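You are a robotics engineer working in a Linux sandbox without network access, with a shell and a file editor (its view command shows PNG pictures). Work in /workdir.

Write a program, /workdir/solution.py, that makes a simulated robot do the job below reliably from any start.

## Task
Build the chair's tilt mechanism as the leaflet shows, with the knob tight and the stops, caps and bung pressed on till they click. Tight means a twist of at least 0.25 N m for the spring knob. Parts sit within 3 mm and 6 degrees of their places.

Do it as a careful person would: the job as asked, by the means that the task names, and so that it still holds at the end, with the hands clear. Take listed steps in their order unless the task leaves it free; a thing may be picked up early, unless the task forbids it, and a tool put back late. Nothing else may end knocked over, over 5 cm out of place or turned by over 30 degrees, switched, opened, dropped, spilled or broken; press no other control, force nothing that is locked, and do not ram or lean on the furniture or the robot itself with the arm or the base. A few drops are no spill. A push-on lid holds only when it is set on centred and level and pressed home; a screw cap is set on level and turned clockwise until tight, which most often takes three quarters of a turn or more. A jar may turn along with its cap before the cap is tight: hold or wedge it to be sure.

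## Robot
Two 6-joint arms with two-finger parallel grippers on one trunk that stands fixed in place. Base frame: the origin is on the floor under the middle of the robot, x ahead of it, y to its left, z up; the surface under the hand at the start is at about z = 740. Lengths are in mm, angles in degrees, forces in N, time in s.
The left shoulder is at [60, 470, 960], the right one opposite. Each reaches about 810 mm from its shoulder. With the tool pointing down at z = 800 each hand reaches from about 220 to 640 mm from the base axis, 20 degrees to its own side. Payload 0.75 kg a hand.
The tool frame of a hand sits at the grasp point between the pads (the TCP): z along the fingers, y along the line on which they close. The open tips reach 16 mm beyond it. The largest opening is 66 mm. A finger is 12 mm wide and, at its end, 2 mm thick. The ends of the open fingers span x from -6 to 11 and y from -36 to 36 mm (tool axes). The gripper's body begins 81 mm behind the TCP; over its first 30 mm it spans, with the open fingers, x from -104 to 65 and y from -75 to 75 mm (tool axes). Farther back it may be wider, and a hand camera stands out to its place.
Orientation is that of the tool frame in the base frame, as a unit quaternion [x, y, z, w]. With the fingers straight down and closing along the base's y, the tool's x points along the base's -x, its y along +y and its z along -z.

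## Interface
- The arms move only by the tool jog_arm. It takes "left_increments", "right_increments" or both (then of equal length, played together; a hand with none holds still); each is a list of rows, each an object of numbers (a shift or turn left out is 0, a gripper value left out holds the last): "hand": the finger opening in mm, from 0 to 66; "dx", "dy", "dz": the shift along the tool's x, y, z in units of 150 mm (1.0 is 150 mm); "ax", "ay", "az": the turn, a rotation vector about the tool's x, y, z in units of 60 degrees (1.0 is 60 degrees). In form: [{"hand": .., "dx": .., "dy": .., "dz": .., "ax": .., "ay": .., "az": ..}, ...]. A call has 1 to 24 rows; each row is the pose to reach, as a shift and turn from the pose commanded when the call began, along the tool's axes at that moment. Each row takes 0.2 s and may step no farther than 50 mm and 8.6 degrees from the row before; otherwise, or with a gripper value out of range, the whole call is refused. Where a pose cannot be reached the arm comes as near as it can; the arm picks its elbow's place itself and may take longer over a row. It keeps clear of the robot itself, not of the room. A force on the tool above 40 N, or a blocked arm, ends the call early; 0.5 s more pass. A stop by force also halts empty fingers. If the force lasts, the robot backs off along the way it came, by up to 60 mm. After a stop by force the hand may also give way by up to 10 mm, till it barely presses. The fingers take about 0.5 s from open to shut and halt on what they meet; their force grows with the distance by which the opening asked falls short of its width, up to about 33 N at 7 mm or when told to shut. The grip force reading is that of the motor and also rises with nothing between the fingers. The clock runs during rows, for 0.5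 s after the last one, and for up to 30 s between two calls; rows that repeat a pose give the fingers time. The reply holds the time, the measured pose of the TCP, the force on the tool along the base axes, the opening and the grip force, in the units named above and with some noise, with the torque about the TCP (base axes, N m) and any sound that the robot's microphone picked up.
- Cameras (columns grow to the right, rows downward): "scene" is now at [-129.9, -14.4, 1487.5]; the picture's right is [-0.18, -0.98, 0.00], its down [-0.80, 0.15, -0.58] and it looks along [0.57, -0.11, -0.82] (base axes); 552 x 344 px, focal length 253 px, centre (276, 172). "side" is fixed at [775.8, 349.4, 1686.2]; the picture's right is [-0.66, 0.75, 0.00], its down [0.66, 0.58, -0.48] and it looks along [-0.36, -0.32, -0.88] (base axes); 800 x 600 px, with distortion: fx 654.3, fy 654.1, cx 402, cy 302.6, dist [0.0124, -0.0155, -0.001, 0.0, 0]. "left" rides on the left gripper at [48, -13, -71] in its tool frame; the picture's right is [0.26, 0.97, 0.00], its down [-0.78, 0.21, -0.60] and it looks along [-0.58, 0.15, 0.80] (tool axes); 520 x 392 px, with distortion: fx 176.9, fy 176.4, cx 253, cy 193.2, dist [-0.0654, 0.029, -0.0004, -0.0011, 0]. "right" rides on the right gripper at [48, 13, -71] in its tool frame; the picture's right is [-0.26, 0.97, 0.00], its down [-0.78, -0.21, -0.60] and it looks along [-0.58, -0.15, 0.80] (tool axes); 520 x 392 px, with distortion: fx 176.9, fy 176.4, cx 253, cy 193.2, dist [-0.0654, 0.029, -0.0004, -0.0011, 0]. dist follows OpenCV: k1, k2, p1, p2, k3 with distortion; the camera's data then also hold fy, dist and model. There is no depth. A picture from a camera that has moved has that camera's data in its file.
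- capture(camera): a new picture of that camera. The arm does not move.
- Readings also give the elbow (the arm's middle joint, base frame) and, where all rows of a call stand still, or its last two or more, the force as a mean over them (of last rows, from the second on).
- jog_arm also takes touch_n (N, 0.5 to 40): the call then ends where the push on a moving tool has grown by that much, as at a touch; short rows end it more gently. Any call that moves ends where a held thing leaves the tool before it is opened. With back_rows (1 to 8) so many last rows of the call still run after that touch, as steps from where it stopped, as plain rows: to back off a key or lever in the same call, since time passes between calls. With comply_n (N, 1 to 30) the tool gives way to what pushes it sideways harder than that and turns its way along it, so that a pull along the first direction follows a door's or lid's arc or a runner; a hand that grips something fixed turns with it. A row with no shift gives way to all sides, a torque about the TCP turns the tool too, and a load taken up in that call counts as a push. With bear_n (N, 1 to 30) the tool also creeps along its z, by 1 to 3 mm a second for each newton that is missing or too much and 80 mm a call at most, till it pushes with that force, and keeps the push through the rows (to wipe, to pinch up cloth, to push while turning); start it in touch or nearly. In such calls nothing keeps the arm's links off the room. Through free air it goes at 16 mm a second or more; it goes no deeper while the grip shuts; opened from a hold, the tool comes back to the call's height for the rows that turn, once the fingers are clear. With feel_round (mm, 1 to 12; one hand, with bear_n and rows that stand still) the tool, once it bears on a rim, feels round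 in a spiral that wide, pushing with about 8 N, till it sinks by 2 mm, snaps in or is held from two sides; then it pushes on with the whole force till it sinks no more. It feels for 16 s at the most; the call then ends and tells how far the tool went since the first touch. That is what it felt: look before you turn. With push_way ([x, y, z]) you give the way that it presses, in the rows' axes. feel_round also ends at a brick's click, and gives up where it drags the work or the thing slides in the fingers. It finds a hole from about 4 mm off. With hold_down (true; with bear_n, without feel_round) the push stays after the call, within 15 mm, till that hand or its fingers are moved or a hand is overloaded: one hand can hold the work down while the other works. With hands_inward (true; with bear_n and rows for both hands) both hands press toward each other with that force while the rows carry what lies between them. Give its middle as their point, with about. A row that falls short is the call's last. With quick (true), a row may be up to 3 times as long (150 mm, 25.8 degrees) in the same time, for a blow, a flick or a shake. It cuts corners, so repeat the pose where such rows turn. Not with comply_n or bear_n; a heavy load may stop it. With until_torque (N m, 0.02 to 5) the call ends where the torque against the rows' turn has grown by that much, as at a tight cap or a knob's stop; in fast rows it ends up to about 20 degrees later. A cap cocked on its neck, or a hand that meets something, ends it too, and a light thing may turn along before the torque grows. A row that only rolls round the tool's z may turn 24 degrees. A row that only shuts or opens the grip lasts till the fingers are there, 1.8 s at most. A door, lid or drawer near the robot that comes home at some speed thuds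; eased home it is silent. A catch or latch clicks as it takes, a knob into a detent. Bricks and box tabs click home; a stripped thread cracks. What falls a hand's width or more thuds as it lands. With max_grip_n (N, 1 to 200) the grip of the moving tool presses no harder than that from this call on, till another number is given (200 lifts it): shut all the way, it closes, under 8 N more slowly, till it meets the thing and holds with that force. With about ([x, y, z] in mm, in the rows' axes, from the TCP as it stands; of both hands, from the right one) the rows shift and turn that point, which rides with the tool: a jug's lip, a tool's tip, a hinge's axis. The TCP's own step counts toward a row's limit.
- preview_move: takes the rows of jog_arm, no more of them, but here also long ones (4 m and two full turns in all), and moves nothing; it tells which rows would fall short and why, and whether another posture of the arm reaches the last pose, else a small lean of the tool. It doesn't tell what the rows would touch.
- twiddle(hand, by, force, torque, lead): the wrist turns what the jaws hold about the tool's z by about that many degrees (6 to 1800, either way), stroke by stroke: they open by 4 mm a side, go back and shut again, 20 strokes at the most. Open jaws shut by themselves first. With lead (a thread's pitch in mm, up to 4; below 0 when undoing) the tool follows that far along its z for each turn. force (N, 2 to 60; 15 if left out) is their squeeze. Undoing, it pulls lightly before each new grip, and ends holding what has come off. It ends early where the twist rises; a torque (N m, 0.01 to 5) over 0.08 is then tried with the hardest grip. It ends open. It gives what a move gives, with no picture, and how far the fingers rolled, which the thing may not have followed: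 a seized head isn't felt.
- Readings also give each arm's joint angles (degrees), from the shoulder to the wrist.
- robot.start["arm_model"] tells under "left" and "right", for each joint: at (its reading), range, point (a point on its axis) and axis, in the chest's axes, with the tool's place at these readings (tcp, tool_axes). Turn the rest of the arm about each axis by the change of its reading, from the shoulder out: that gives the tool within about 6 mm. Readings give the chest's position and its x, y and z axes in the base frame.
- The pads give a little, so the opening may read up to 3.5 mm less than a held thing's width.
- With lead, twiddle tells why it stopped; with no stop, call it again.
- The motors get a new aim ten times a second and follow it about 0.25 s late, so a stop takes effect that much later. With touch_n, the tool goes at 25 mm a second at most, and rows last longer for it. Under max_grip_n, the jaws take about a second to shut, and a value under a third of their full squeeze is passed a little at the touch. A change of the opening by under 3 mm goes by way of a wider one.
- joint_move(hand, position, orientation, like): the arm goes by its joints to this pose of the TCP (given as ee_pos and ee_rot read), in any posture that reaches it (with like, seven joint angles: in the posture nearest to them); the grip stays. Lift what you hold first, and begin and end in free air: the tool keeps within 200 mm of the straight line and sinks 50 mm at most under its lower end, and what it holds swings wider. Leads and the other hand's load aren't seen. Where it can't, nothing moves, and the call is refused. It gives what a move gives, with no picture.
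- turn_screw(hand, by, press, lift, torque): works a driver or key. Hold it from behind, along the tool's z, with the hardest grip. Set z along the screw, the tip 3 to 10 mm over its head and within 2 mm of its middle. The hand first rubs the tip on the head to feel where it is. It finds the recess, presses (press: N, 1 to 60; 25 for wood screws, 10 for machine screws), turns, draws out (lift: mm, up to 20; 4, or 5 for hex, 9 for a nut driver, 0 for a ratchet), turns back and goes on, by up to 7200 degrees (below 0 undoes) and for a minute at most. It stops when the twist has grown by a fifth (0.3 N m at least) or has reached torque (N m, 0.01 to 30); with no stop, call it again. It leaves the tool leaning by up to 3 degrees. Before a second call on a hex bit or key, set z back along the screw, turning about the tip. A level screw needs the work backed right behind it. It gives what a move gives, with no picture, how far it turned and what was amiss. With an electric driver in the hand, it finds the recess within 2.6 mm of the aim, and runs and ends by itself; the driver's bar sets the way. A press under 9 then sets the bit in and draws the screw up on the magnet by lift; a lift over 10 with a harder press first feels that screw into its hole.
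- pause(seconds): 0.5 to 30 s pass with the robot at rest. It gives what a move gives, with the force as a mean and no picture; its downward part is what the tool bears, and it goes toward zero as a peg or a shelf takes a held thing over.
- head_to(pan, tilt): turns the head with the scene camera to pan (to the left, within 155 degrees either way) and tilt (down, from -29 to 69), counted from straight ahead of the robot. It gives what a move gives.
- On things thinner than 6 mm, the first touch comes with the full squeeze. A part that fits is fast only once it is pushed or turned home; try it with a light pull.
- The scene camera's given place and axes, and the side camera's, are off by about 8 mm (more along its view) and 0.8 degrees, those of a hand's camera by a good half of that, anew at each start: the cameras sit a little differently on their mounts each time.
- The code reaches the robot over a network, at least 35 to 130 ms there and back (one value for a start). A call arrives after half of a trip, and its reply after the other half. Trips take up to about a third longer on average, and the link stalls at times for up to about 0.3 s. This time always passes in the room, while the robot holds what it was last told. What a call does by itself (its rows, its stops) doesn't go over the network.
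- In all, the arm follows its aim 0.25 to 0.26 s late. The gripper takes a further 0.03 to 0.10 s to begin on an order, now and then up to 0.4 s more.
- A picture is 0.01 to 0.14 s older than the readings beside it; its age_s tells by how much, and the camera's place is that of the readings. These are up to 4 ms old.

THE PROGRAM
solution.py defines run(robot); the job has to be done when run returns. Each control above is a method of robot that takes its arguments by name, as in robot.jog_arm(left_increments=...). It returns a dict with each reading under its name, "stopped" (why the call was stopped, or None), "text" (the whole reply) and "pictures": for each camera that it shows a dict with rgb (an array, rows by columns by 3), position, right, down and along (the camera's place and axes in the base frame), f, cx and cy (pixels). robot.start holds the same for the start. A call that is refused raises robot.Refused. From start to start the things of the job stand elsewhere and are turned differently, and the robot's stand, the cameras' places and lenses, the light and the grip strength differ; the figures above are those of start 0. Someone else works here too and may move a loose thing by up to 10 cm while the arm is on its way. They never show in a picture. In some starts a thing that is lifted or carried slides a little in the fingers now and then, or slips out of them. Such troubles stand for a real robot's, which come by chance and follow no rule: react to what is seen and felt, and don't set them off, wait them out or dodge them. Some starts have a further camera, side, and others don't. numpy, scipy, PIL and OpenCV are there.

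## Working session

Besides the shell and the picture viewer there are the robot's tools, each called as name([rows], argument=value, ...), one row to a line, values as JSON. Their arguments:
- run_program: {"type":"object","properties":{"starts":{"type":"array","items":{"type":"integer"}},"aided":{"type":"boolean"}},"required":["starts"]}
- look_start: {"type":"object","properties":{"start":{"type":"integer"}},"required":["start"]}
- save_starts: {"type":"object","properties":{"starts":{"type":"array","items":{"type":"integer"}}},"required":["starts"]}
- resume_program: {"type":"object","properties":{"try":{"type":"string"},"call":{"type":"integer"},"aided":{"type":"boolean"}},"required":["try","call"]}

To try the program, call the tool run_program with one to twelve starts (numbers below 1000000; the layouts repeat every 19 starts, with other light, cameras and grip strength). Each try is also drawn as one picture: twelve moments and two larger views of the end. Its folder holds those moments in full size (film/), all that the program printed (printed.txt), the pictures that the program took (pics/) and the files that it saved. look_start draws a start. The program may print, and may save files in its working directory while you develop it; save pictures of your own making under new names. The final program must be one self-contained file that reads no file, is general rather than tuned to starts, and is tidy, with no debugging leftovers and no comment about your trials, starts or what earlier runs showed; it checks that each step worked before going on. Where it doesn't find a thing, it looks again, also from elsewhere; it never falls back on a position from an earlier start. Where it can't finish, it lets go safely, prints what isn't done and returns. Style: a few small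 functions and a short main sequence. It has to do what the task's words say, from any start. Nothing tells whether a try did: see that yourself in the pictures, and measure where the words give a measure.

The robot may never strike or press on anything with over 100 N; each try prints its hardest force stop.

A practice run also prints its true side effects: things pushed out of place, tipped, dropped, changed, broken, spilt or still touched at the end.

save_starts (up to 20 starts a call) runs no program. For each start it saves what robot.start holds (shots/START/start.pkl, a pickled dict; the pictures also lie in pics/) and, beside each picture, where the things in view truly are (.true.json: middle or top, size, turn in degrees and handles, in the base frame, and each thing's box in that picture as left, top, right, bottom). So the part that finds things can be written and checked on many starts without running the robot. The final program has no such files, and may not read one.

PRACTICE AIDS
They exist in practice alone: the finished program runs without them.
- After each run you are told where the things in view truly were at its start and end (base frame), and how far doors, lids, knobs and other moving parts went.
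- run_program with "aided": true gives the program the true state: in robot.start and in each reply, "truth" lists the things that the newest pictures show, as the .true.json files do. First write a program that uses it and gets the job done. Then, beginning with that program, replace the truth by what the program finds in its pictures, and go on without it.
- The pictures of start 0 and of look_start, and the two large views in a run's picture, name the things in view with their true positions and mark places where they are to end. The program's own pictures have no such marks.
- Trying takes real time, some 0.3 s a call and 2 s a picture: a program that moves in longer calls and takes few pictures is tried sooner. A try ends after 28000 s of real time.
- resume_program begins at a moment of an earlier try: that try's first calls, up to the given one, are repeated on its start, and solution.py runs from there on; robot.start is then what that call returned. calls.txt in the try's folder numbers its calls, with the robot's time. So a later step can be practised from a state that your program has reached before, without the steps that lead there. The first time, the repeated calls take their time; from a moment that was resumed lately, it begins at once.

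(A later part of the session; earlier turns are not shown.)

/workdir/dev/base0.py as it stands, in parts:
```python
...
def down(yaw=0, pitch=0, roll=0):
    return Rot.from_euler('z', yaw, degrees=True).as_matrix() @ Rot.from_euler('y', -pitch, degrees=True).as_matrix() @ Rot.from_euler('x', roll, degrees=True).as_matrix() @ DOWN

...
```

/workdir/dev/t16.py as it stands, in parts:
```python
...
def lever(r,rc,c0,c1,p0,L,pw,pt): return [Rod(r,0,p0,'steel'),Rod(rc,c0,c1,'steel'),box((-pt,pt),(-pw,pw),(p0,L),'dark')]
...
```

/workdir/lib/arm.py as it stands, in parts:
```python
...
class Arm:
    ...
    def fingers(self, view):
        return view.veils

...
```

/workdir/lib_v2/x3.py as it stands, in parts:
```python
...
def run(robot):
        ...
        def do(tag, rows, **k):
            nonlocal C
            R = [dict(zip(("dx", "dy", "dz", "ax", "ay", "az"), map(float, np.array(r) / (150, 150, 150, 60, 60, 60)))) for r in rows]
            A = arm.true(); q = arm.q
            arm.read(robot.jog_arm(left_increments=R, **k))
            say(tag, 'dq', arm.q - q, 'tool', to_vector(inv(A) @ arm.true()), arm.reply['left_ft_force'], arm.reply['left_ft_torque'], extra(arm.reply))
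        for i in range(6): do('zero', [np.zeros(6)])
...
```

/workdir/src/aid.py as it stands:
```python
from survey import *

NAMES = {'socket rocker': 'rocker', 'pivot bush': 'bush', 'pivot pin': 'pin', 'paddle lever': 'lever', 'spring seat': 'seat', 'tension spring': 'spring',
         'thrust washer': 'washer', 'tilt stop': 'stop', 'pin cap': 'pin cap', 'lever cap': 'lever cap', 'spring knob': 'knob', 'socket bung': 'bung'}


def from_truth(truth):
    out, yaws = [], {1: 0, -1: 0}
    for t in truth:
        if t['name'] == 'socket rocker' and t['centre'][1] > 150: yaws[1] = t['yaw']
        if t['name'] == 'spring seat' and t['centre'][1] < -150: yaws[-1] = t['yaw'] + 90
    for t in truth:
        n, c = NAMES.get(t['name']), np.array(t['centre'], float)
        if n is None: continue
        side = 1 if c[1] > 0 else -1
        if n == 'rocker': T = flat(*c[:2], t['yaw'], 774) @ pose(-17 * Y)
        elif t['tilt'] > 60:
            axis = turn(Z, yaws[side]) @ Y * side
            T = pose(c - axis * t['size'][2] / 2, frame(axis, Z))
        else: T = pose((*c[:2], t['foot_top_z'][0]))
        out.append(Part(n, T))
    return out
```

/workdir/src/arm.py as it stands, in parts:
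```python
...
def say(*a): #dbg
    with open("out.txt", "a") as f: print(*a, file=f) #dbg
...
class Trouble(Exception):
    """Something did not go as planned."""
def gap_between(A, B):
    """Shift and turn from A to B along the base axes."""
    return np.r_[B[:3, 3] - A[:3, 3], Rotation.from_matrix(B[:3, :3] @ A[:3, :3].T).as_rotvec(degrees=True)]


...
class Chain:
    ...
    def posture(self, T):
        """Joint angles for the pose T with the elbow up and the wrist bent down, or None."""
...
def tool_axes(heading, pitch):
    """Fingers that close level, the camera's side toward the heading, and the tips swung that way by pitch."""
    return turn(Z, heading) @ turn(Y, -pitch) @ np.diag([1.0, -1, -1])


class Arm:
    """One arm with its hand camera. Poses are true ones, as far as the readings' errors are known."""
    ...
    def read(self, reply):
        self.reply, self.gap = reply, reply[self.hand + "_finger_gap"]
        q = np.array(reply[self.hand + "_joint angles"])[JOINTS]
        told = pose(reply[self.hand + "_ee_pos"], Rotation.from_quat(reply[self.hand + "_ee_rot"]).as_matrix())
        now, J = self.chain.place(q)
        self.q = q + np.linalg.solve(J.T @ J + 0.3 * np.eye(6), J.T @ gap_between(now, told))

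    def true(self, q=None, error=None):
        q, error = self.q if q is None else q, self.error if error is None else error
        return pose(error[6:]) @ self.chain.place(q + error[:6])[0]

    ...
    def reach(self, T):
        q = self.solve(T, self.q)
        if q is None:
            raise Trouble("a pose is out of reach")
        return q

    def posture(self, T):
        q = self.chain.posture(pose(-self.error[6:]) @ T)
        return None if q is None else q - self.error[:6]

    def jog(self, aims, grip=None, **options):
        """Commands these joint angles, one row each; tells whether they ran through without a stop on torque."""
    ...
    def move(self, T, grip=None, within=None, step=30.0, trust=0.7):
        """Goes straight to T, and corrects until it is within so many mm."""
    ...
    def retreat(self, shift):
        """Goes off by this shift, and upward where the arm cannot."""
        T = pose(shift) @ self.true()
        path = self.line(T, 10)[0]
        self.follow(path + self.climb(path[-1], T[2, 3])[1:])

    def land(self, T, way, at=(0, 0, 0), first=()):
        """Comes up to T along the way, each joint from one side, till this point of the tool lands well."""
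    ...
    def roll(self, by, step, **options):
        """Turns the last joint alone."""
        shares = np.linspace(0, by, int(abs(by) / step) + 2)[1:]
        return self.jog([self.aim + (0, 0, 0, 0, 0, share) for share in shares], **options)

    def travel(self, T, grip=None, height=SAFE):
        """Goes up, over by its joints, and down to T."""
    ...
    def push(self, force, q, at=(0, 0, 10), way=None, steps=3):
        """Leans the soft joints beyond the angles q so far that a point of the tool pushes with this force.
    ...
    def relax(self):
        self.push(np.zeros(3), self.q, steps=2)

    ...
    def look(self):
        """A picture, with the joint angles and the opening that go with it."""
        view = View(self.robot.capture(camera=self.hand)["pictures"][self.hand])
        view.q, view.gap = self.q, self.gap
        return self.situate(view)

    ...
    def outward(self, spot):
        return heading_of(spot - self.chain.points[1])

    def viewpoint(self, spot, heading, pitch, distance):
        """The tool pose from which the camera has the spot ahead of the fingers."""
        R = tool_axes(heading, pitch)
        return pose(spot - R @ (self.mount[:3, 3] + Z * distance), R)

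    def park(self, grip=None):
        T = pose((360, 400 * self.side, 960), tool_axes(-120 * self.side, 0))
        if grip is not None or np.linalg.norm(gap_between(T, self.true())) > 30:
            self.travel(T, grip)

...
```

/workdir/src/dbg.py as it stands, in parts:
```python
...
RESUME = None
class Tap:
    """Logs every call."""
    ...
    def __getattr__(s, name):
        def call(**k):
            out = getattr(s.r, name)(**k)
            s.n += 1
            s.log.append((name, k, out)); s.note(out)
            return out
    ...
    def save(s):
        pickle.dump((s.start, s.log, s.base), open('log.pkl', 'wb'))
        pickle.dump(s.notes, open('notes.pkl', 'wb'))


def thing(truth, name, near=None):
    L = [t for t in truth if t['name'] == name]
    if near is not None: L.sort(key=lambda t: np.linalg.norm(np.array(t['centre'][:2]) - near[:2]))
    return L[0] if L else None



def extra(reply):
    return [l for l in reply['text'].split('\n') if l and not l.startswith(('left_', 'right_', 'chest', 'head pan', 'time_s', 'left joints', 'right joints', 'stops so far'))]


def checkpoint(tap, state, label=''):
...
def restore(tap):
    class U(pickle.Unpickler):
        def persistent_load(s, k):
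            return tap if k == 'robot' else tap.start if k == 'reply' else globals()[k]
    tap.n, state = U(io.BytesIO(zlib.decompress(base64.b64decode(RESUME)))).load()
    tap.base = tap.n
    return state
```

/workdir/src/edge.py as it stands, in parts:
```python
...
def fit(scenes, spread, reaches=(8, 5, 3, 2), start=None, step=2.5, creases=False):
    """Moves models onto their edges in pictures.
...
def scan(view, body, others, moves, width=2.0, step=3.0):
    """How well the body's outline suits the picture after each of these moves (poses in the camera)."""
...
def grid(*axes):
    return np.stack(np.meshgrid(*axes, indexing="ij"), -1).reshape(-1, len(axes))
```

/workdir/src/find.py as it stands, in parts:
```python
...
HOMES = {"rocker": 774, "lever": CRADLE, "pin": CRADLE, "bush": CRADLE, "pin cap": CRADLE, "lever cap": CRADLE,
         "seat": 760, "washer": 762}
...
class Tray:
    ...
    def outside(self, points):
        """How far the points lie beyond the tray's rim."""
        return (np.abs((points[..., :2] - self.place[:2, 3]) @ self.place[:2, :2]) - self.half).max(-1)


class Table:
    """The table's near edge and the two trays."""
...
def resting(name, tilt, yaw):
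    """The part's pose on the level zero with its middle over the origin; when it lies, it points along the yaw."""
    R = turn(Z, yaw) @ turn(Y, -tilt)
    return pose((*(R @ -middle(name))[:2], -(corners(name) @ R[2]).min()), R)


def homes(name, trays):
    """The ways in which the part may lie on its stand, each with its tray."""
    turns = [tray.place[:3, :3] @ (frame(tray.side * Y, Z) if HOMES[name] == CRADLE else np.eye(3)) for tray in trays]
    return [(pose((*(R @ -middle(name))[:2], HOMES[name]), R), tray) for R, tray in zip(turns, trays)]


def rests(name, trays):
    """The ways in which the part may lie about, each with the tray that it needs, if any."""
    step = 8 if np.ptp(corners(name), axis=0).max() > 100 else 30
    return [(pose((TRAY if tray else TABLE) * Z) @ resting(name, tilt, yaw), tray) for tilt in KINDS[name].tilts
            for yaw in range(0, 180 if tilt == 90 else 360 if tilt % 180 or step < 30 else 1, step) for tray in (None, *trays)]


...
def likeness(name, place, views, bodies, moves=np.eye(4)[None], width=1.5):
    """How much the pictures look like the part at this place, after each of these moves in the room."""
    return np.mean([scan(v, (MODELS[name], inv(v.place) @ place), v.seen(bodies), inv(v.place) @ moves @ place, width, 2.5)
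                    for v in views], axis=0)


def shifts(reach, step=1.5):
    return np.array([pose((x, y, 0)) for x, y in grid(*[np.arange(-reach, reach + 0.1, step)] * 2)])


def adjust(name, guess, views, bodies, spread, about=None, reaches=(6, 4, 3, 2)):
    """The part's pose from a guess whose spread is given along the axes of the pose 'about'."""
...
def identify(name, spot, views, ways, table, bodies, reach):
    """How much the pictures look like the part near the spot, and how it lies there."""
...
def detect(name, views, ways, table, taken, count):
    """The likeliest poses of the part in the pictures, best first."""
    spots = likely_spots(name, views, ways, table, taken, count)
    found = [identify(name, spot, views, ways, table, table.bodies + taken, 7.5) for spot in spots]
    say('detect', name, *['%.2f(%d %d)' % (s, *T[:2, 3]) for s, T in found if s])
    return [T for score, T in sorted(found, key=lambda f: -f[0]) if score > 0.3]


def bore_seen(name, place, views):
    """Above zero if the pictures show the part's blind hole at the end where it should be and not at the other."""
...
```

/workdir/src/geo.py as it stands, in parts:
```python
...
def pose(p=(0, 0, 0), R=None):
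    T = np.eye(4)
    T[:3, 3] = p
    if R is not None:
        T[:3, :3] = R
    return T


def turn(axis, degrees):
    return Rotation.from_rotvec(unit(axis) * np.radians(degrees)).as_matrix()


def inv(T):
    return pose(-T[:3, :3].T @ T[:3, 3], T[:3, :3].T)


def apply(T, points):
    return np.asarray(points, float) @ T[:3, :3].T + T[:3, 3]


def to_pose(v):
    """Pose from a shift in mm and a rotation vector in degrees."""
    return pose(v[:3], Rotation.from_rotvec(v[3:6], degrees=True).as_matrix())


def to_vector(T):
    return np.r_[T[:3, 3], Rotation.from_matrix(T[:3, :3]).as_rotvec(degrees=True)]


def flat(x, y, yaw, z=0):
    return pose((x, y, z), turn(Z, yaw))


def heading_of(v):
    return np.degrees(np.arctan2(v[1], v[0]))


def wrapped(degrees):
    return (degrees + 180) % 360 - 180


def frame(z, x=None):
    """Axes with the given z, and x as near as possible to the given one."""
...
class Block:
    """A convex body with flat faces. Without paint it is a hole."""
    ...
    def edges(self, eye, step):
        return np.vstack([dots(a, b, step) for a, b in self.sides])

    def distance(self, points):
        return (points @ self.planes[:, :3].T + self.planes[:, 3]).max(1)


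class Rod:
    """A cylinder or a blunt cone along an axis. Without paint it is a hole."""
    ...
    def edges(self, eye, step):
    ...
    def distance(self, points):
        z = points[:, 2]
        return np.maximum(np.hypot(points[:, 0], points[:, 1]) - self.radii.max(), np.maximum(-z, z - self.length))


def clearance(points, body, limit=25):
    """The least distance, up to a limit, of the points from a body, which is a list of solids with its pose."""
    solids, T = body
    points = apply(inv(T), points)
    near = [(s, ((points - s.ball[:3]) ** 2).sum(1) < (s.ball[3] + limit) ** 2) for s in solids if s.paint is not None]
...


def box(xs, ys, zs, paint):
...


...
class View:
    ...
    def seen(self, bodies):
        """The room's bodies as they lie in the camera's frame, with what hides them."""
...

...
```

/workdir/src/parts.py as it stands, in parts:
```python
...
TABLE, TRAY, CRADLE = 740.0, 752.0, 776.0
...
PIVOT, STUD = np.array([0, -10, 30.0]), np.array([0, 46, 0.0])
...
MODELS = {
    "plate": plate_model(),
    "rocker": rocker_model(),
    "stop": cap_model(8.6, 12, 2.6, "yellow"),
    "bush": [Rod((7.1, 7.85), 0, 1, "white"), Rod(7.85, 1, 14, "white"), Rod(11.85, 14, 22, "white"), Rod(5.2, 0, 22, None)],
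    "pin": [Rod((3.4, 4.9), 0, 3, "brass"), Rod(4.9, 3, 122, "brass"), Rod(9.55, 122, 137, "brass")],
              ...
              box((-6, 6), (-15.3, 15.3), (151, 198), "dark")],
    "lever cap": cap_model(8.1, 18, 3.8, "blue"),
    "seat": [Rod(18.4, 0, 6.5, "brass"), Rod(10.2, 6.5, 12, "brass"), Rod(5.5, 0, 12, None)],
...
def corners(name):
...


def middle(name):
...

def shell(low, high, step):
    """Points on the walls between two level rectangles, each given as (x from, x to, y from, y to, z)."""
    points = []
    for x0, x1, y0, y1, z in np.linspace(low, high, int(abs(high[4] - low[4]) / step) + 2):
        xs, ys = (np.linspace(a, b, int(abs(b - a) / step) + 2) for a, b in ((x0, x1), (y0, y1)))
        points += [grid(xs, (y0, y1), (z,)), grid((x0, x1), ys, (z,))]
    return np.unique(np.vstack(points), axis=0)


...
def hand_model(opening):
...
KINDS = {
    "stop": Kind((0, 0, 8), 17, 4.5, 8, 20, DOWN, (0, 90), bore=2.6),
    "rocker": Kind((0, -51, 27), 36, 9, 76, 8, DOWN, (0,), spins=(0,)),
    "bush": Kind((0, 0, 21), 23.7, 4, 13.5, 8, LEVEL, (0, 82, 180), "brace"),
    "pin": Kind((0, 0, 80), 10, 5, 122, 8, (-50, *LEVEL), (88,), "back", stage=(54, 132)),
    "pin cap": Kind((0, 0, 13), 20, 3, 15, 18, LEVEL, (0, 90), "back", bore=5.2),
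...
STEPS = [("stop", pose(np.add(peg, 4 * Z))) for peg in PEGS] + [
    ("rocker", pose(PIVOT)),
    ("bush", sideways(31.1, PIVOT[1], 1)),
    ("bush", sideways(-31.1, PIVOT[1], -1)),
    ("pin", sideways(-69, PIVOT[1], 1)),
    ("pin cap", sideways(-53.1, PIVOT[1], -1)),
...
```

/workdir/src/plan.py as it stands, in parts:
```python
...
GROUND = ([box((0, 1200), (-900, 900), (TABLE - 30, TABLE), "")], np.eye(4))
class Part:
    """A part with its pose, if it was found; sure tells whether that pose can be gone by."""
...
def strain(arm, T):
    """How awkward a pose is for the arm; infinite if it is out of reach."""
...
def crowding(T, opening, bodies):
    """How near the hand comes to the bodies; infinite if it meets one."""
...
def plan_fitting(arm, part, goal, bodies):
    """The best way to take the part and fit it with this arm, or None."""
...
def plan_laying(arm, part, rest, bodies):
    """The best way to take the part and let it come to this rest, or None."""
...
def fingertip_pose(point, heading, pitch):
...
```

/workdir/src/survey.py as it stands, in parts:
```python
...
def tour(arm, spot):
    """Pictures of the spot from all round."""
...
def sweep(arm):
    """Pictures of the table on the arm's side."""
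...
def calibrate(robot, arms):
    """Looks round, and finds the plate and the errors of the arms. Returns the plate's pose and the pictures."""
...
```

```bash
cd /workdir; cat > src/hands.py <<'E'
from plan import *


class Bench:
    """The arms, and what is known of the things on the table. Fitted parts have their places in the plate's frame."""

    def __init__(self, robot):
        self.robot, self.arms = robot, [Arm(robot, hand) for hand in ("left", "right")]
        self.plate = self.table = self.site = self.last = None
        self.loose, self.fitted, self.stands, self.zone = [], [], [], []

    def work(self):
        return [(MODELS["plate"], self.plate)] + [(MODELS[p.name], self.plate @ p.place) for p in self.fitted]

    def things(self, but=None):
        return self.work() + [(MODELS[p.name], p.place) for p in self.loose if p is not but and p.place is not None]

    def scenery(self, but=None):
        return self.table.bodies + self.things(but)

    def obstacles(self, but=None):
        stands = [s for s in self.stands if but is None or but.place is None or clearance(but.middle()[None], s) > 12]
        return [GROUND] + stands + self.scenery(but)

    def other(self, arm):
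        return self.arms[arm is self.arms[0]]

    def nearest(self, point):
        """The arms, the one nearer to the point first."""
        return sorted(self.arms, key=lambda arm: arm.distance(point))

    def relock(self, arm, view, held=()):
        """Finds the plate anew in a picture, near where it was or else farther off."""
        other, C, found = self.other(arm), inv(view.place), []
        fixed = view.seen([*held, (hand_model(other.gap), other.true())])
        level = flat(*self.plate[:2, 3], heading_of(self.plate[:, 0]), TABLE)

        def others(T):
            return fixed + [(MODELS[p.name], T @ p.place) for p in self.fitted]

        for doubt, step, twist in ((6, 3, 3), (32, 4, 20), (110, 6, 28)):
            steps = np.arange(-doubt, doubt + 0.1, step)
            moves = C @ level @ np.array([flat(*g) for g in grid(steps, steps, np.linspace(-twist, twist, 5 if twist < 5 else 15))])
            T = moves[np.argmax(scan(view, (MODELS["plate"], C @ level), others(C @ level), moves, step, 2 * step))]
            x, _, ((good, count),) = fit([(view, MODELS["plate"], lambda x: T @ to_pose(x), lambda x: others(T @ to_pose(x)))],
                                         (6, 6, 1.5, 0.6, 0.6, 3), (12, 8, 5, 3, 2, 2)[doubt < 10:])
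            found.append((good / (count + 10), view.place @ T @ to_pose(x)))
            say('   plate', to_vector(inv(level) @ found[-1][1]), good, count)
            if found[-1][0] > 0.66:
                break
        share, plate = max(found, key=lambda f: f[0] - 0.1 * (f is not found[0]))
        if share < 0.4:
            raise Trouble("the plate is not to be seen")
        self.plate = plate


def noted(arm, view, items): #dbg
    C = inv(view.place) #dbg
    arm.robot.notes.append((arm.robot.n - 1, arm.hand, arm.mount, view.gap, [(n, C @ T) for n, T in items])) #dbg


class Brace:
    """Shut fingers that hold the plate down."""

    def __init__(self, bench, arm, spots, keep_off):
        bodies, self.arm = bench.obstacles() + keep_off, arm

        def cost(spot, heading, pitch):
            T = fingertip_pose(apply(bench.plate, spot), heading, pitch)
            cost = strain(arm, T) + strain(arm, pose(70 * Z) @ T) + abs(pitch) / 10
            return cost if cost == np.inf else cost + crowding(pose(5 * Z) @ T, 10, bodies)

        least, spot, heading, pitch = min((cost(s, h, p), s, h, p) for s in spots for h in range(0, 360, 30) for p in range(-30, 45, 15))
        say('brace', arm.hand, round(least, 1), spot, heading, pitch)
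        if least == np.inf:
            raise Trouble("the plate cannot be held down")
        arm.travel(fingertip_pose(apply(bench.plate, spot) + 70 * Z, heading, pitch), 0)
        bench.relock(arm, arm.look())
        T, arm.busy = fingertip_pose(apply(bench.plate, spot), heading, pitch), self
        arm.move(pose(10 * Z) @ T, within=2.5)
        arm.move(pose(-1.5 * Z) @ T, trust=0, step=4)
        arm.push(-16 * Z, arm.q, (3.3, 0, 16), steps=5)

    def let_go(self):
        self.arm.relax()
        self.arm.busy = None
        self.arm.retreat(50 * Z)


class Hold:
    """A part in a hand, and the seat on the plate that it is brought to."""

    def __init__(self, bench, arm, part):
        self.bench, self.arm, self.part, self.kind = bench, arm, part, part.kind
        self.spot, self.seat, self.clicked = part.kind.spot, None, False

    def close(self, place):
        """Shuts the fingers on the part, which they draw to their middle."""
        held = inv(self.arm.true()) @ place
        spot = apply(held, self.spot) * (1, 0, 1)
        self.held = self.taken = pose(spot, frame(held[:3, 2] * (1, 0, 1), held[:3, 0])) @ pose(-self.spot)
        self.arm.grip(0)
        self.arm.jog([self.arm.aim] * 2)
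        self.width, self.arm.busy = self.arm.gap, self

    def gripping(self):
        return 0.5 * self.kind.width < self.arm.gap < self.width + 5

    def let_go(self):
        self.arm.relax()
        self.arm.grip(min(max(self.width, self.kind.width) + 12, 66))
        self.arm.busy = None
        self.arm.retreat(-45 * self.arm.true()[:3, 2])

    def place(self):
        return self.arm.true() @ self.held

    def goal(self):
        return self.bench.plate @ self.seat

    def offset(self):
        """Where the part is in the frame of its seat."""
        return (inv(self.goal()) @ self.place())[:3, 3]

    def tool(self, out, aside=(0, 0)):
        """The tool pose that has the part so far out of its seat."""
        return self.goal() @ pose((*aside, out)) @ inv(self.held)

    def sight(self):
        """Looks again at the plate and at the part in the fingers."""
        arm, bench, name = self.arm, self.bench, self.part.name
        view, tool = arm.look(), arm.true()
        if not self.gripping():
            raise Trouble("the %s has slipped out" % name)
        bench.relock(arm, view, [(MODELS[name], self.place())])
        about = pose(apply(tool @ self.taken, self.spot), tool[:3, :3])
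        place = adjust(name, tool @ self.taken, [view], bench.work(), (1.2, 0.5, 1.2, 0.5, 1.0, 0.5), about)
        say('   held', *adjust.last, likeness(name, place, [view], bench.work()))
        self.held = inv(tool) @ place
        noted(arm, view, [(name, place), ('plate', bench.plate)] + [(p.name, bench.plate @ p.place) for p in bench.fitted])

    def note(self, label): #dbg
        say('    ', label, self.offset(), [l[:60] for l in extra(self.arm.reply)], '#%d' % self.arm.robot.n) #dbg

    def offer(self, seat):
        """Brings the part before its seat, looking first from above and then from close by."""
        self.seat, out = seat, self.kind.entry + 12
        self.arm.travel(pose(max(860 - self.tool(out)[2, 3], 0) * Z) @ self.tool(out))
        self.sight()
        self.arm.move(self.tool(out))
        self.line_up(out - 6, (0, 0))
        self.sight()

    def line_up(self, out, aside):
        first = [self.arm.reach(self.tool(out + 2, self.offset()[:2]))]
        self.arm.land(self.tool(out, aside), -self.goal()[:3, 2], self.held[:3, 3], first)
        self.note('L')

    def urge(self, step, force, aside, sway=(0, 0)):
        """Aims a step farther in from where the part is, and adds a push along the way in."""
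        axes = self.goal()[:3, :3]
        q = self.arm.reach(self.tool(self.offset()[2] - step, np.add(aside, sway)))
        self.arm.push(-force * axes[:, 2], q, apply(self.held, self.spot), axes @ (*sway, -step))
        self.clicked |= "snap" in self.arm.reply["text"]
        self.note('u%d' % force)
        return self.offset()

    def drive(self, to, limit, least=2):
        """Slides the part in to a depth; where it sticks, pushes harder and wiggles. Returns its track."""
        track, force, step, stuck = [self.offset()], least, 2.5, 0
        line = track[0][:2]
        while track[-1][2] > to and force <= limit and not self.clicked:
            last = track[-1]
            sway = 1.2 * (stuck > 2) * turn(Z, 120 * stuck)[:2, 0]
            at = self.urge(min(step, max(last[2] - to + 0.5, 1.5)), force, (last[:2] + line) / 2, sway)
            line = line + 0.3 * (at[:2] - line) * (force > 0)
            if last[2] - at[2] > max(0.6 * step, 1.2):
                force, step, stuck = max(force - 2, least), min(1.5 * step + 1, 8 if least else 2.5), 0
            elif last[2] - at[2] > 0.6:
                force, step, stuck = max(force, 2), 1.5, 0
            else:
                force, step, stuck = force + (0.7 if 1 < stuck < 6 else 2), 1, stuck + 1
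            track.append(at)
        return np.array(track)

    def enter(self, spread=1.3, tries=12):
        """Tries the likeliest spots till the part is past the rim that it first meets."""
        spots, ends, drift, edge = grid(*[np.arange(-5, 5.1, 0.25)] * 2), [], np.zeros(2), self.kind.entry
        for _ in range(tries):
            chance = np.exp(-0.5 * ((spots / spread) ** 2).sum(1))
            for end in ends:
                sunk = end[-1, 2] < max(e[-1, 2] for e in ends) - 0.8
                near = np.exp(-np.linalg.norm(spots[:, None] - end[-1 if sunk else 0:, :2], axis=2).min(1) ** 4)
                chance *= 1 + (2 if sunk else -0.85) * near
            goal = spots[np.argmax(cv2.GaussianBlur(chance.reshape(41, 41), (0, 0), 3))]
            self.line_up(edge + 2.5, goal - drift)
            track = self.drive(edge - 4.5, 6.5, 0)
            if self.clicked or (track[-1, 2] <= edge - 4.5 and np.linalg.norm(track[-1, :2]) < 5):
                return
            ends.append(track[track[:, 2] < track[-1, 2] + 1])
            drift += 0.4 * np.clip(ends[-1][0, :2] - goal, -2, 2)
        raise Trouble("the %s does not go in" % self.part.name)

    def shift_grip(self, spot):
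        """Lets the rod lie in its hole and takes it again farther back."""
        self.arm.relax()
        self.arm.grip(34)
        place = self.place()
        self.arm.move(pose(place[:3, :3] @ (spot - self.spot)) @ self.arm.true(), within=1.2, step=10)
        self.spot = spot
        self.close(place)

    def resume(self):
        """Takes hold of the fitted part again."""
        self.arm.travel(self.tool(0) @ pose(-60 * Z), self.width + 14)
        self.bench.relock(self.arm, self.arm.look())
        self.arm.move(self.tool(0) @ pose(-12 * Z), within=2)
        self.arm.move(self.tool(0), within=1.5, step=5)
        self.close(self.goal())
        self.drive(-3, 4)

    def withdraw(self):
        """Draws the part out of the work, if it is in it."""
        if self.seat is not None and np.linalg.norm(self.offset()[:2]) < 12:
            self.arm.relax()
            self.arm.retreat(max(self.kind.entry + 10 - self.offset()[2], 1) * self.goal()[:3, 2])
        self.seat = None

    def set_down(self, place):
        """Lowers the part till it rests, and lets go."""
        T = place @ inv(self.held)
        self.arm.travel(pose(40 * Z) @ T)
        self.arm.move(pose(8 * Z) @ T, within=2.5, step=12)
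        self.arm.move(pose(-2.5 * Z) @ T, trust=0, step=3)
        self.part.place = self.place()
        self.let_go()


def take(bench, part, plan):
    """Looks at the part twice on the way in, grips it and lifts it."""
    arm, name, kind, bodies = plan.arm, part.name, part.kind, bench.scenery(part)
    say('take', name, arm.hand, round(plan.cost, 1), part.middle(), to_vector(plan.grasp))
    opening, sway, part.sure = min(kind.width + 12, 66), 1 if abs(part.place[2, 2]) > 0.99 or name in HOMES else 4, False
    arm.travel(part.place @ plan.grasp @ pose(-60 * Z), 66)
    views, moves = [arm.look()], shifts(15)
    place = moves[np.argmax(likeness(name, part.place, views, bodies, moves, 2))] @ part.place
    place = adjust(name, place, views, bodies, (4, 4, 1.5, sway, sway, 4))
    say('   first', apply(place, middle(name)) - part.middle(), *adjust.last, likeness(name, place, views, bodies))
    noted(arm, views[-1], [(name, place)])
    if likeness(name, place, views, bodies)[0] < 0.35:
        raise Trouble("the %s is not where it was" % name)
    arm.move(place @ plan.grasp @ pose(-30 * Z), opening, 2)
    views.append(arm.look())
    part.place = adjust(name, place, views, bodies, (4, 4, 3, sway, sway, 4))
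    say('   second', *adjust.last, likeness(name, part.place, views, bodies))
    noted(arm, views[-1], [(name, part.place)])
    verify(bench, part)
    hold, T = Hold(bench, arm, part), part.place @ plan.grasp
    arm.move(T @ pose(-10 * Z), within=2)
    for higher in (0, 2):
        arm.move(pose(higher * Z) @ T, within=1.5, step=5)
        hold.close(part.place)
        say('   grasp', to_vector(inv(T) @ arm.true()), arm.gap)
        if arm.gap < kind.width + 2:
            break
        arm.grip(opening)
    if abs(arm.gap - kind.width) > 3.5:
        hold.let_go()
        raise Trouble("the %s was not gripped well" % name)
    arm.retreat(35 * Z)
    return hold


def clear_hands(bench, arm):
    """Has both hands let go of the work, and sends the other one out of this one's way."""
    for each in bench.arms:
        if each.busy:
            each.busy.let_go()
    bench.other(arm).park()
E
cat > src/job.py <<'E'
from hands import *


def stand_under(name, place):
    low, high, up = corners(name).min(0), corners(name).max(0), np.argmax(place[2, :3])
    low[2] += 0.12 * high[2] * (high[2] > 100)
    low[up], high[up] = TRAY - HOMES[name], 0
    return [box(*zip(low, high), "wood")], place


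def survey(bench):
    """Finds the plate, the trays and the parts."""
    bench.plate, views = calibrate(bench.robot, bench.arms)
    bench.table = Table(views)
    for name in ("rocker", "lever", "pin", "seat", "washer", "bush", "pin cap", "lever cap", "knob", "spring", "bung", "stop"):
        count = sum(name == step[0] for step in STEPS)
        ways = (homes if name in HOMES else rests)(name, bench.table.trays)
        places = detect(name, views, ways, bench.table, bench.things(), count + 2)[:count]
        bench.loose += [Part(name, place, name in HOMES) for place in places] + [Part(name, None) for _ in range(count - len(places))]
        bench.stands += [stand_under(name, place) for place in places if name in HOMES]
    bench.site = choose_site(bench)
    say('edge', bench.table.edge, 'site', bench.site[:2, 3], 'trays', [t.place[:2, 3] for t in bench.table.trays])


def inspect(bench, part, spot):
    """Looks from close by and from two sides whether the part is at the spot. Returns the pictures."""
    def poses(arm, turned, pitch, height):
        T = pose(spot, tool_axes(arm.outward(spot) + 180 + turned, pitch)) @ pose(-height / np.cos(np.radians(pitch)) * Z)
        return [T @ pose(aside * Y) for aside in (-55, 0, 55)]

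    def cost(arm, turned, pitch, height):
        cost = sum(strain(arm, T) for T in poses(arm, turned, pitch, height)) + abs(turned) / 20 + abs(pitch + 20) / 10 + height / 15
        return cost if cost == np.inf else cost + sum(crowding(T, 66, bodies) for T in poses(arm, turned, pitch, height))

    bodies, trays, name = bench.obstacles(part), bench.table.trays, part.name
    options = [(arm, *rest) for arm in bench.nearest(spot) for rest in grid((0, -45, 45), (-20, -30, -40, -5, 10), (75, 115))]
    best = min(options, key=lambda option: cost(*option) + option[0].distance(spot) / 100)
    arm, (first, _, second) = best[0], poses(*best)
    clear_hands(bench, arm)
    arm.travel(first, 66)
    views = [arm.look()]
    arm.move(second)
    views.append(arm.look())
    ways = rests(name, trays) + (homes(name, trays) if name in HOMES else [])
    score, place = identify(name, spot[:2], views, ways, bench.table, bench.scenery(part), 13.5)
    say('inspect', name, arm.hand, best[1:], spot, round(score, 2), place is not None and (to_vector(place), part.kind.bore and bore_seen(name, place, views)))
    if place is not None: noted(arm, views[1], [(name, place)]) #dbg
    if score > 0.45:
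        if part.kind.bore and bore_seen(name, place, views) < 0:
            place = place @ pose(2 * middle(name), turn(X, 180))
        part.place, part.sure = place, True
        verify(bench, part)
    return views


def look_round(bench, spot):
    """Pictures from above of the spot, or of the whole table if there is none."""
    views = []
    for arm in bench.arms if spot is None else bench.nearest(spot)[:1]:
        clear_hands(bench, arm)
        views += sweep(arm) + tour(arm, bench.plate[:3, 3]) if spot is None else tour(arm, spot)
    return views


def locate(bench, part):
    """Makes sure of the part's pose; if it has gone, searches round about and then everywhere."""
    spot, trays = None if part.place is None else part.middle(), bench.table.trays
    for stage in range(2 * (spot is None), 4):
        if part.sure:
            return
        views = inspect(bench, part, spot) if stage == 0 else look_round(bench, spot if stage == 1 else None)
        ways = rests(part.name, trays) + (homes(part.name, trays) if part.name in HOMES else [])
        for guess in [] if part.sure else detect(part.name, views, ways, bench.table, bench.things(part), 4)[:stage + 1]:
            if not part.sure:
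                inspect(bench, part, apply(guess, middle(part.name)))
    if not part.sure:
        part.place = None
        raise Trouble("the %s is not to be found" % part.name)


def free_places(bench, part, attitude, arms):
    """A few level places for the part that are clear of everything, the handiest for these arms first."""
    table, points, found = bench.table, apply(attitude, skin(part.name)), []
    far = min(tray.place[0, 3] for tray in table.trays) + 120
    spots = grid(np.arange(table.edge + 45, far, 15), np.arange(-520, 521, 15), [0])
    costs = sum(np.maximum(np.abs(arm.distance(spots) - 440) - 50, 0) ** 2 / 50 for arm in arms)
    costs = costs + 0.15 * np.linalg.norm((spots - part.middle())[:, :2], axis=1) + np.maximum(table.edge + 110 - spots[:, 0], 0)
    bodies = bench.zone + bench.stands + bench.things(part)
    for spot in spots[np.argsort(costs)]:
        beyond = np.array([tray.outside(points + spot) for tray in table.trays])
        on_tray = beyond.max(1).min() < -15
        between = beyond.min() > 25 and table.trays[1].place[1, 3] < spot[1] < table.trays[0].place[1, 3]
        place = pose(spot + (TRAY if on_tray else TABLE) * Z)
        if (on_tray or between) and all(np.linalg.norm(place - other) > 50 for other in found):
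            if all(clearance(apply(place, points), body, 28) >= 28 for body in bodies):
                found.append(place)
        if len(found) == 3:
            break
    return [place @ attitude for place in found]


def lay_out(bench, part, next_arm=None):
    """Moves the part to a free place, turned as far toward the way in which it is fitted as one grip allows."""
    name, arms, plans = part.name, bench.nearest(part.middle()), []
    level, side = part.kind.support is not None, (next_arm or arms[0]).side
    attitudes = [] if level else [resting(name, 0, -90)]
    attitudes += [resting(name, tilt, yaw * side) for tilt in part.kind.tilts if tilt % 180 for yaw in (-75, 75)]
    for rank, attitude in enumerate(attitudes):
        for arm in arms:
            for rest in free_places(bench, part, attitude, (arm, next_arm or arm)):
                if not any(plan.cost < 20 + 10 * rank for plan in plans):
                    plan = plan_laying(arm, part, rest, bench.obstacles(part))
                    say('   laying', rank, arm.hand, rest[:3, 3], plan and round(plan.cost, 1))
                    if plan:
                        plan.cost += 10 * rank
                        plans.append(plan)
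    if not plans:
        part.sure = False
        raise Trouble("the %s cannot be taken" % name)
    plan = min(plans, key=lambda plan: plan.cost)
    clear_hands(bench, plan.arm)
    take(bench, part, plan).set_down(plan.goal)


def put_aside(hold):
    """Sets the held part down on a free place, tilted as it is."""
    bench, arm, part, options = hold.bench, hold.arm, hold.part, []
    part.place = hold.place()
    for yaw in (0, 40, -40, 80, -80):
        R = turn(Z, yaw) @ part.place[:3, :3]
        attitude = pose((*(R @ -middle(part.name))[:2], -(corners(part.name) @ R[2]).min()), R)
        for place in free_places(bench, part, attitude, (arm,)):
            for higher in (0, 4, 8, 16):
                T = pose(higher * Z) @ place @ inv(hold.held)
                cost = strain(arm, T) + strain(arm, pose(40 * Z) @ T) + crowding(T, hold.width + 10, bench.obstacles(part))
                options.append((cost + higher + abs(yaw) / 40, pose(higher * Z) @ place))
    if not options:
        raise Trouble("there is no room for the %s" % part.name)
    hold.set_down(min(options, key=lambda option: option[0])[1])


def recover(bench):
    """After a mishap, has the hand that carried a part put it aside, or note where it fell."""
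    for hold in [arm.busy for arm in bench.arms if isinstance(arm.busy, Hold) and arm.busy.part in bench.loose]:
        hold.arm.jog([hold.arm.aim] * 3)
        say('recover', hold.part.name, hold.arm.gap, hold.place()[:3, 3])
        if hold.gripping():
            hold.withdraw()
            put_aside(hold)
        else:
            hold.part.place = pose((TRAY - hold.place()[2, 3]) * Z) @ hold.place()
            hold.let_go()


def corridors(plate):
    """The room that the hands need beside the plate for the pin and the lever."""
    return [([box(xs, np.add(y, (-25, 25)), (-20, 80), "")], plate) for xs, y in (((-130, 205), -10), ((-245, 130), -62))]


def choose_site(bench):
    """Where the plate is best worked on: well on the table, within reach, and with room for the rods."""
    ends = grid((-75, 75), np.linspace(-110, 110, 9), [6])
    rods = np.vstack([grid(np.arange(60, 206, 5), (-28, -10, 8), [22]), grid(np.arange(-245, -60, 5), (-80, -62, -44), [25])])

    def cost(site):
        stud = apply(site, STUD)
        gaps = [clearance(apply(site, ends), body) for body in bench.table.bodies]
        gaps.append(min([25] + [clearance(apply(site, rods), stand) for stand in bench.stands]))
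        return (max(bench.nearest(stud)[0].distance(stud) - 535, 0) / 7 + max(bench.table.edge + 140 - site[0, 3], 0) / 12
                + abs(site[1, 3] + 30) / 60 + np.sum(10 * np.exp(-np.array(gaps) / 6)))

    return min((flat(x, y, -90, TABLE) for x, y in grid(np.arange(bench.table.edge + 100, 450, 10), np.arange(-130, 80, 10))), key=cost)


def clear_way(bench, spots, turning):
    """Moves loose parts out of the plate's way over these spots, and out of the room that the work needs."""
    outline = grid((-80, 80), (-115, 115), (-20, 8))
    ways = [np.vstack([apply(a, outline), apply(b, outline)]) for a, b in zip(spots, spots[1:])]
    bench.zone = [([Block(points, "")], np.eye(4)) for points in ways] + corridors(spots[-1])
    bench.zone += [([box((-95, 95), (-125, 125), (-20, 80), "")], spots[-1])] + [([Rod(152, -20, 8, "", PIVOT * Y)], T) for T in turning]

    def in_the_way(part):
        return part.place is not None and any(clearance(apply(part.place, skin(part.name)), body) < 3 for body in bench.zone)

    for part in bench.loose:
        if part.name not in HOMES and in_the_way(part):
            locate(bench, part)
            if in_the_way(part):
                lay_out(bench, part)


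def drag(bench, shift):
    """Slides the plate by one of its cheeks."""
    def tool(side, heading, pitch):
        return bench.plate @ pose((38.2 * side, -10, 13), tool_axes(heading, pitch)) @ pose((-3.3, 0, -11))

    def cost(arm, *how):
        T = tool(*how)
        cost = sum(strain(arm, pose(at) @ T) for at in (0 * Z, 80 * Z, shift, shift + 80 * Z)) + abs(how[2]) / 10
        return cost if cost == np.inf else cost + crowding(T, 36, bench.obstacles())

    options = [(arm, *how) for arm in bench.arms for how in grid((-1, 1), (-90, 90), range(-40, 41, 10))]
    arm, *how = min(options, key=lambda option: cost(*option))
    say('drag', arm.hand, how, shift, round(cost(arm, *how), 1))
    if cost(arm, *how) == np.inf:
        raise Trouble("the plate is out of reach")
    clear_hands(bench, arm)
    before = bench.plate
    arm.travel(pose(80 * Z) @ tool(*how), 50)
    bench.relock(arm, arm.look())
    if np.linalg.norm(gap_between(before, bench.plate)) < 20:
        arm.move(pose(45 * Z) @ tool(*how), 36, 2)
        arm.move(tool(*how), within=1.5, step=10)
        arm.grip(0)
        held, end = inv(arm.true()) @ bench.plate, pose(shift + 2 * Z) @ arm.true()
        for _ in range(2):
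            arm.move(end, step=10, trust=0.5)
        arm.relax()
        bench.plate = arm.true() @ held
        arm.grip(36)
        arm.retreat(80 * Z)
        bench.relock(arm, arm.look())


def spin(bench, by):
    """Turns the plate with the open fingers as a spanner between its cheeks."""
    def tool(heading, turned=0, z=0):
        T = flat(*apply(bench.plate, PIVOT)[:2], heading_of(bench.plate[:, 0]) + turned, TABLE + 23 + z)
        return T @ pose(R=tool_axes(heading - 54 * np.sign(by), 0)) @ pose(-3.3 * X)

    def wrist(heading):
        q = arm.posture(tool(heading))
        return np.inf if q is None else max(abs(q[5]), abs(q[5] - by))

    arm = bench.nearest(apply(bench.plate, PIVOT))[0]
    by += 12 * np.sign(by)
    heading, before = min((90, 270), key=wrist), bench.plate
    say('spin', arm.hand, round(by), heading, wrist(heading))
    clear_hands(bench, arm)
    arm.travel(tool(heading, 0, 100), 36)
    bench.relock(arm, arm.look())
    if np.linalg.norm(gap_between(before, bench.plate)) < 20:
        arm.move(tool(heading, 0, 45), within=1.5)
        arm.move(tool(heading), step=10)
        arm.grip(66)
        by = np.clip(by, arm.q[5] - 165, arm.q[5] + 165)
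        for turned in np.linspace(0, by, int(abs(by) / 45) + 2)[1:]:
            arm.move(tool(heading, turned), trust=0, step=10)
        by -= 14 * np.sign(by)
        arm.move(tool(heading, by), trust=0)
        arm.grip(36)
        arm.retreat(100 * Z)
        bench.plate = bench.plate @ pose(PIVOT) @ flat(0, 0, by) @ pose(-PIVOT)
        bench.relock(arm, arm.look())


def place_plate(bench):
    """Slides and turns the plate to its site, with the stud away from the robot."""
    spots = np.array([bench.site[:3, 3] + more * Y for more in sorted(range(-120, 121, 10), key=abs)])
    room = np.min([tray.outside(spots) for tray in bench.table.trays], axis=0).clip(max=170)
    for _ in range(8):
        twist, pivot = wrapped(-90 - heading_of(bench.plate[:, 0])), apply(bench.plate, PIVOT * Y)
        far = abs(twist) > 30
        shift = ((spots[room.argmax()] if far else apply(bench.site, PIVOT * Y)) - pivot) * (1, 1, 0)
        shift *= np.linalg.norm(shift) > (20 if far else 12)
        there = pose(shift) @ bench.plate
        turned = there @ pose(PIVOT) @ flat(0, 0, twist) @ pose(-PIVOT)
        say('plate at', bench.plate[:2, 3], round(twist))
        if not shift.any() and abs(twist) < 7:
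            return
        clear_way(bench, [bench.plate, there, turned, bench.site], [there] * int(far))
        if shift.any():
            drag(bench, shift)
        else:
            spin(bench, twist)
    raise Trouble("the plate does not come to its site")


def make_ready(bench, part, seat):
    """A plan for fitting the part, which is first laid out more handily if need be."""
    for last in (False, False, True, True):
        locate(bench, part)
        goal, level = bench.plate @ seat, part.kind.support is not None
        arms = bench.nearest(apply(goal, 500 * level * Z))
        plans = [plan_fitting(arm, part, goal, bench.obstacles(part)) for arm in arms[:2 - level] if level or part.place[2, 2] > 0.99]
        say('plans', part.name, [plan and (plan.arm.hand, round(plan.cost, 1)) for plan in plans])
        plans = [plan for plan in plans if plan and (last or plan.cost < 25)]
        if plans:
            return min(plans, key=lambda plan: plan.cost)
        lay_out(bench, part, arms[0])
    raise Trouble("the %s cannot be brought to its place" % part.name)


def steady(bench, part, plan):
    """Has the other hand hold the plate down, hold the last part home, or keep away, as this part needs."""
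    arm, other, support = plan.arm, bench.other(plan.arm), part.kind.support
    if support is None:
        return clear_hands(bench, arm)
    if arm.busy:
        arm.busy.let_go()
    if support == "brace" and not isinstance(other.busy, Brace):
        clear_hands(bench, other)
        near = (inv(bench.plate) @ plan.goal)[1, 3] < -30
        spots = [(-62 * other.side, y, 4) for y in ((-35, -88) if near else (18, 25, 40))]
        Brace(bench, other, spots, [(hand_model(50), plan.goal @ plan.grasp), (MODELS[part.name], plan.goal)])
    if support == "back":
        if other.busy is not bench.last:
            clear_hands(bench, other)
            bench.last.resume()
        bench.last.urge(0.5, 3, bench.last.offset()[:2])


def push_home(hold):
    """Puts the part in and presses it home; a rod is taken anew half way."""
    kind = hold.kind
    hold.enter()
    if kind.stage:
        hold.drive(kind.stage[0], kind.force)
        hold.sight()
        if hold.offset()[2] > kind.stage[0] + 6:
            raise Trouble("the %s sticks" % hold.part.name)
        hold.shift_grip(kind.stage[1] * Z)
        hold.sight()
    hold.drive(-3, kind.force)
    hold.arm.relax()
    hold.sight()
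    hold.note('seen')
    if not hold.clicked and hold.offset()[2] > 5:
        raise Trouble("the %s does not go home" % hold.part.name)


def start_thread(hold):
    """Sets the knob on the stud and turns it till the thread draws it in."""
    arm, entry = hold.arm, hold.kind.entry
    for aside in ((0, 0), (2, 0), (-1, 2), (-1, -2)):
        hold.line_up(entry + 4, aside)
        before = hold.drive(entry - 5, hold.kind.force)[-1, 2]
        arm.roll(290, 20)
        hold.note('rolled')
        arm.push(3 * Z, arm.q)
        hold.note('pulled')
        arm.relax()
        if hold.offset()[2] < max(before, entry - 1) - 2:
            return
        arm.retreat(10 * Z)
        arm.roll(-290, 20)
        hold.sight()
    raise Trouble("the knob's thread does not take")


def tighten(hold):
    """Turns the knob stroke by stroke till it has twice withstood more twist than is asked for."""
    bench, arm, out, stops = hold.bench, hold.arm, hold.offset()[2], 0
    for _ in range(16):
        arm.grip(64)
        arm.roll(-150 - arm.q[5], 22)
        bench.fitted[-1].place = hold.seat @ pose(max(out, 0) * Z)
        bench.relock(arm, arm.look())
        grip = apply(bench.plate @ bench.fitted[-1].place, 31 * Z)
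        arm.land(pose(grip, frame(-bench.plate[:3, 2], arm.true()[:3, 0])), -Z)
        arm.grip(0)
        before = arm.q[5]
        free = all(arm.roll(100, 12, until_torque=0.45) for _ in range(3))
        out -= (arm.q[5] - before) / 360 * 1.25
        say('stroke', round(arm.q[5] - before), free, arm.gap, round(out, 1), arm.reply[arm.hand + '_ft_torque'][2])
        if not hold.gripping():
            raise Trouble("the knob has come off")
        stops = 0 if free else stops + 1
        if stops > 1 and arm.q[5] - before < 60:
            return
    raise Trouble("the knob does not get tight")


def fit_part(bench, name, seat, keep_hold):
    """One try at a step of the leaflet."""
    recover(bench)
    if len(bench.fitted) < 4:
        place_plate(bench)
    clear_way(bench, [bench.plate], [])
    side = apply(bench.plate @ seat, 300 * Z)
    part = min((p for p in bench.loose if p.name == name), key=lambda p: np.inf if p.place is None else np.linalg.norm(p.middle() - side))
    plan = make_ready(bench, part, seat)
    steady(bench, part, plan)
    if name == "knob":
        plan.goal = plan.goal @ flat(0, 0, plan.arm.posture(plan.goal @ plan.grasp)[5] + 140)
    seat = seat @ pose(R=(inv(bench.plate @ seat) @ plan.goal)[:3, :3])
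    seat = seat @ pose(R=frame(Z, seat[0, :3] * 0 + X))
    hold = take(bench, part, plan)
    hold.offer(seat)
    (start_thread if name == "knob" else push_home)(hold)
    bench.loose.remove(part)
    bench.fitted.append(Part(name, seat))
    bench.last = hold
    if name == "knob":
        tighten(hold)
    if not keep_hold:
        hold.let_go()
        view = hold.arm.look()
        bench.relock(hold.arm, view)
        noted(hold.arm, view, [(name, bench.plate @ seat), ('plate', bench.plate)] + [(p.name, bench.plate @ p.place) for p in bench.fitted[:-1]])
        place = adjust(name, hold.goal(), [view], bench.work()[:-1], (0.7, 0.7, 4, 0.5, 0.5, 0.5), hold.goal())
        say('   seated', *adjust.last, likeness(name, place, [view], bench.work()[:-1]))
    verify(bench, bench.fitted[-1])
E
python - <<'E'
def sub(f,a,b):
    s=open(f).read(); assert a in s,(f,a); open(f,'w').write(s.replace(a,b))
sub('src/job.py','''    plan = make_ready(bench, part, seat)
    steady(bench, part, plan)
    if name == "knob":
        plan.goal = plan.goal @ flat(0, 0, plan.arm.posture(plan.goal @ plan.grasp)[5] + 140)
    seat = seat @ pose(R=(inv(bench.plate @ seat) @ plan.goal)[:3, :3])
    seat = seat @ pose(R=frame(Z, seat[0, :3] * 0 + X))
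''','''    plan = make_ready(bench, part, seat)
    seat = inv(bench.plate) @ plan.goal
    if name == "knob":
        seat = seat @ flat(0, 0, plan.arm.posture(plan.goal @ plan.grasp)[5] + 140)
    steady(bench, part, plan)
''')
sub('src/arm.py','''    def viewpoint(''','''    def distance(self, spots):
        """How far the spots are from the shoulder, seen from above."""
        return np.linalg.norm(spots[..., :2] - self.chain.points[1, :2], axis=-1)

    def viewpoint(''')
sub('src/parts.py','''def shell(low''','''def skin(name):
    """Points all over the part."""
    return np.vstack([apply(s.place, s.edges(1000 * X, 8)[:, :3]) for s in MODELS[name] if s.paint])


def shell(low''')
E
cat > src/y2.py <<'E'
from aid import *
from job import *


def verify(bench, part):
    truth = bench.robot.seen
    p = thing(truth, 'cheek plate')
    fitted = part in bench.fitted
    c = apply(bench.plate @ part.place if fitted else part.place, middle(part.name))
    L = [t for t in truth if NAMES.get(t['name']) == part.name]
    if not L: return
    t = min(L, key=lambda t: np.linalg.norm(c - t['centre']))
    if fitted and p:
        P = flat(*p['centre'][:2], p['yaw'], TABLE)
        say('   TRUE', part.name, apply(inv(P), t['centre']) - apply(part.place, middle(part.name)), 'yaw', wrapped(t['yaw'] - p['yaw']), 'tilt', t['tilt'], 'plate', p['centre'][:2], p['yaw'])
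    else:
        say('   true', c - t['centre'], 'tilt', t['tilt'], round(np.degrees(np.arccos(np.clip(part.place[2, 2], -1, 1)))))


def run(robot):
    robot = Tap(robot)
    try:
        if RESUME:
            bench = restore(robot)['bench']
        else:
            bench = Bench(robot)
            for _ in range(3):
                try:
                    survey(bench)
                    break
                except Trouble as trouble:
                    say('TROUBLE', trouble)
            checkpoint(robot, dict(bench=bench), 'survey')
        fails = 0
        while len(bench.fitted) < UPTO and fails < FAILS:
            k = len(bench.fitted)
            try:
                say('=====', k, STEPS[k][0], '#%d' % robot.n)
                fit_part(bench, *STEPS[k], k + 1 < len(STEPS) and KINDS[STEPS[k + 1][0]].support == "back")
                fails = 0
            except Trouble as trouble:
                say('TROUBLE', trouble, '#%d' % robot.n)
                fails += 1
            checkpoint(robot, dict(bench=bench), STEPS[k][0])
        for arm in bench.arms:
            clear_hands(bench, arm)
        print('fitted', len(bench.fitted))
    finally:
        robot.save()

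UPTO, FAILS = 15, 4
E
python - <<'E'
s=open('/workdir/src/dbg.py').read()
s=s.replace('''            s.log.append((name, k, out)); s.note(out)''','''            s.log.append((name, k, out if name == 'capture' else {a: b for a, b in out.items() if a != 'pictures'})); s.note(out)''')
open('/workdir/src/dbg.py','w').write(s)
E
python build.py aid y2; python -c "import solution"; df -h /workdir | tail -1; du -sh runs runs/041_start19 runs/033_start15
```

```text
/dev/vda        252G  3.8G   78G   5% /
1.6G	runs
```

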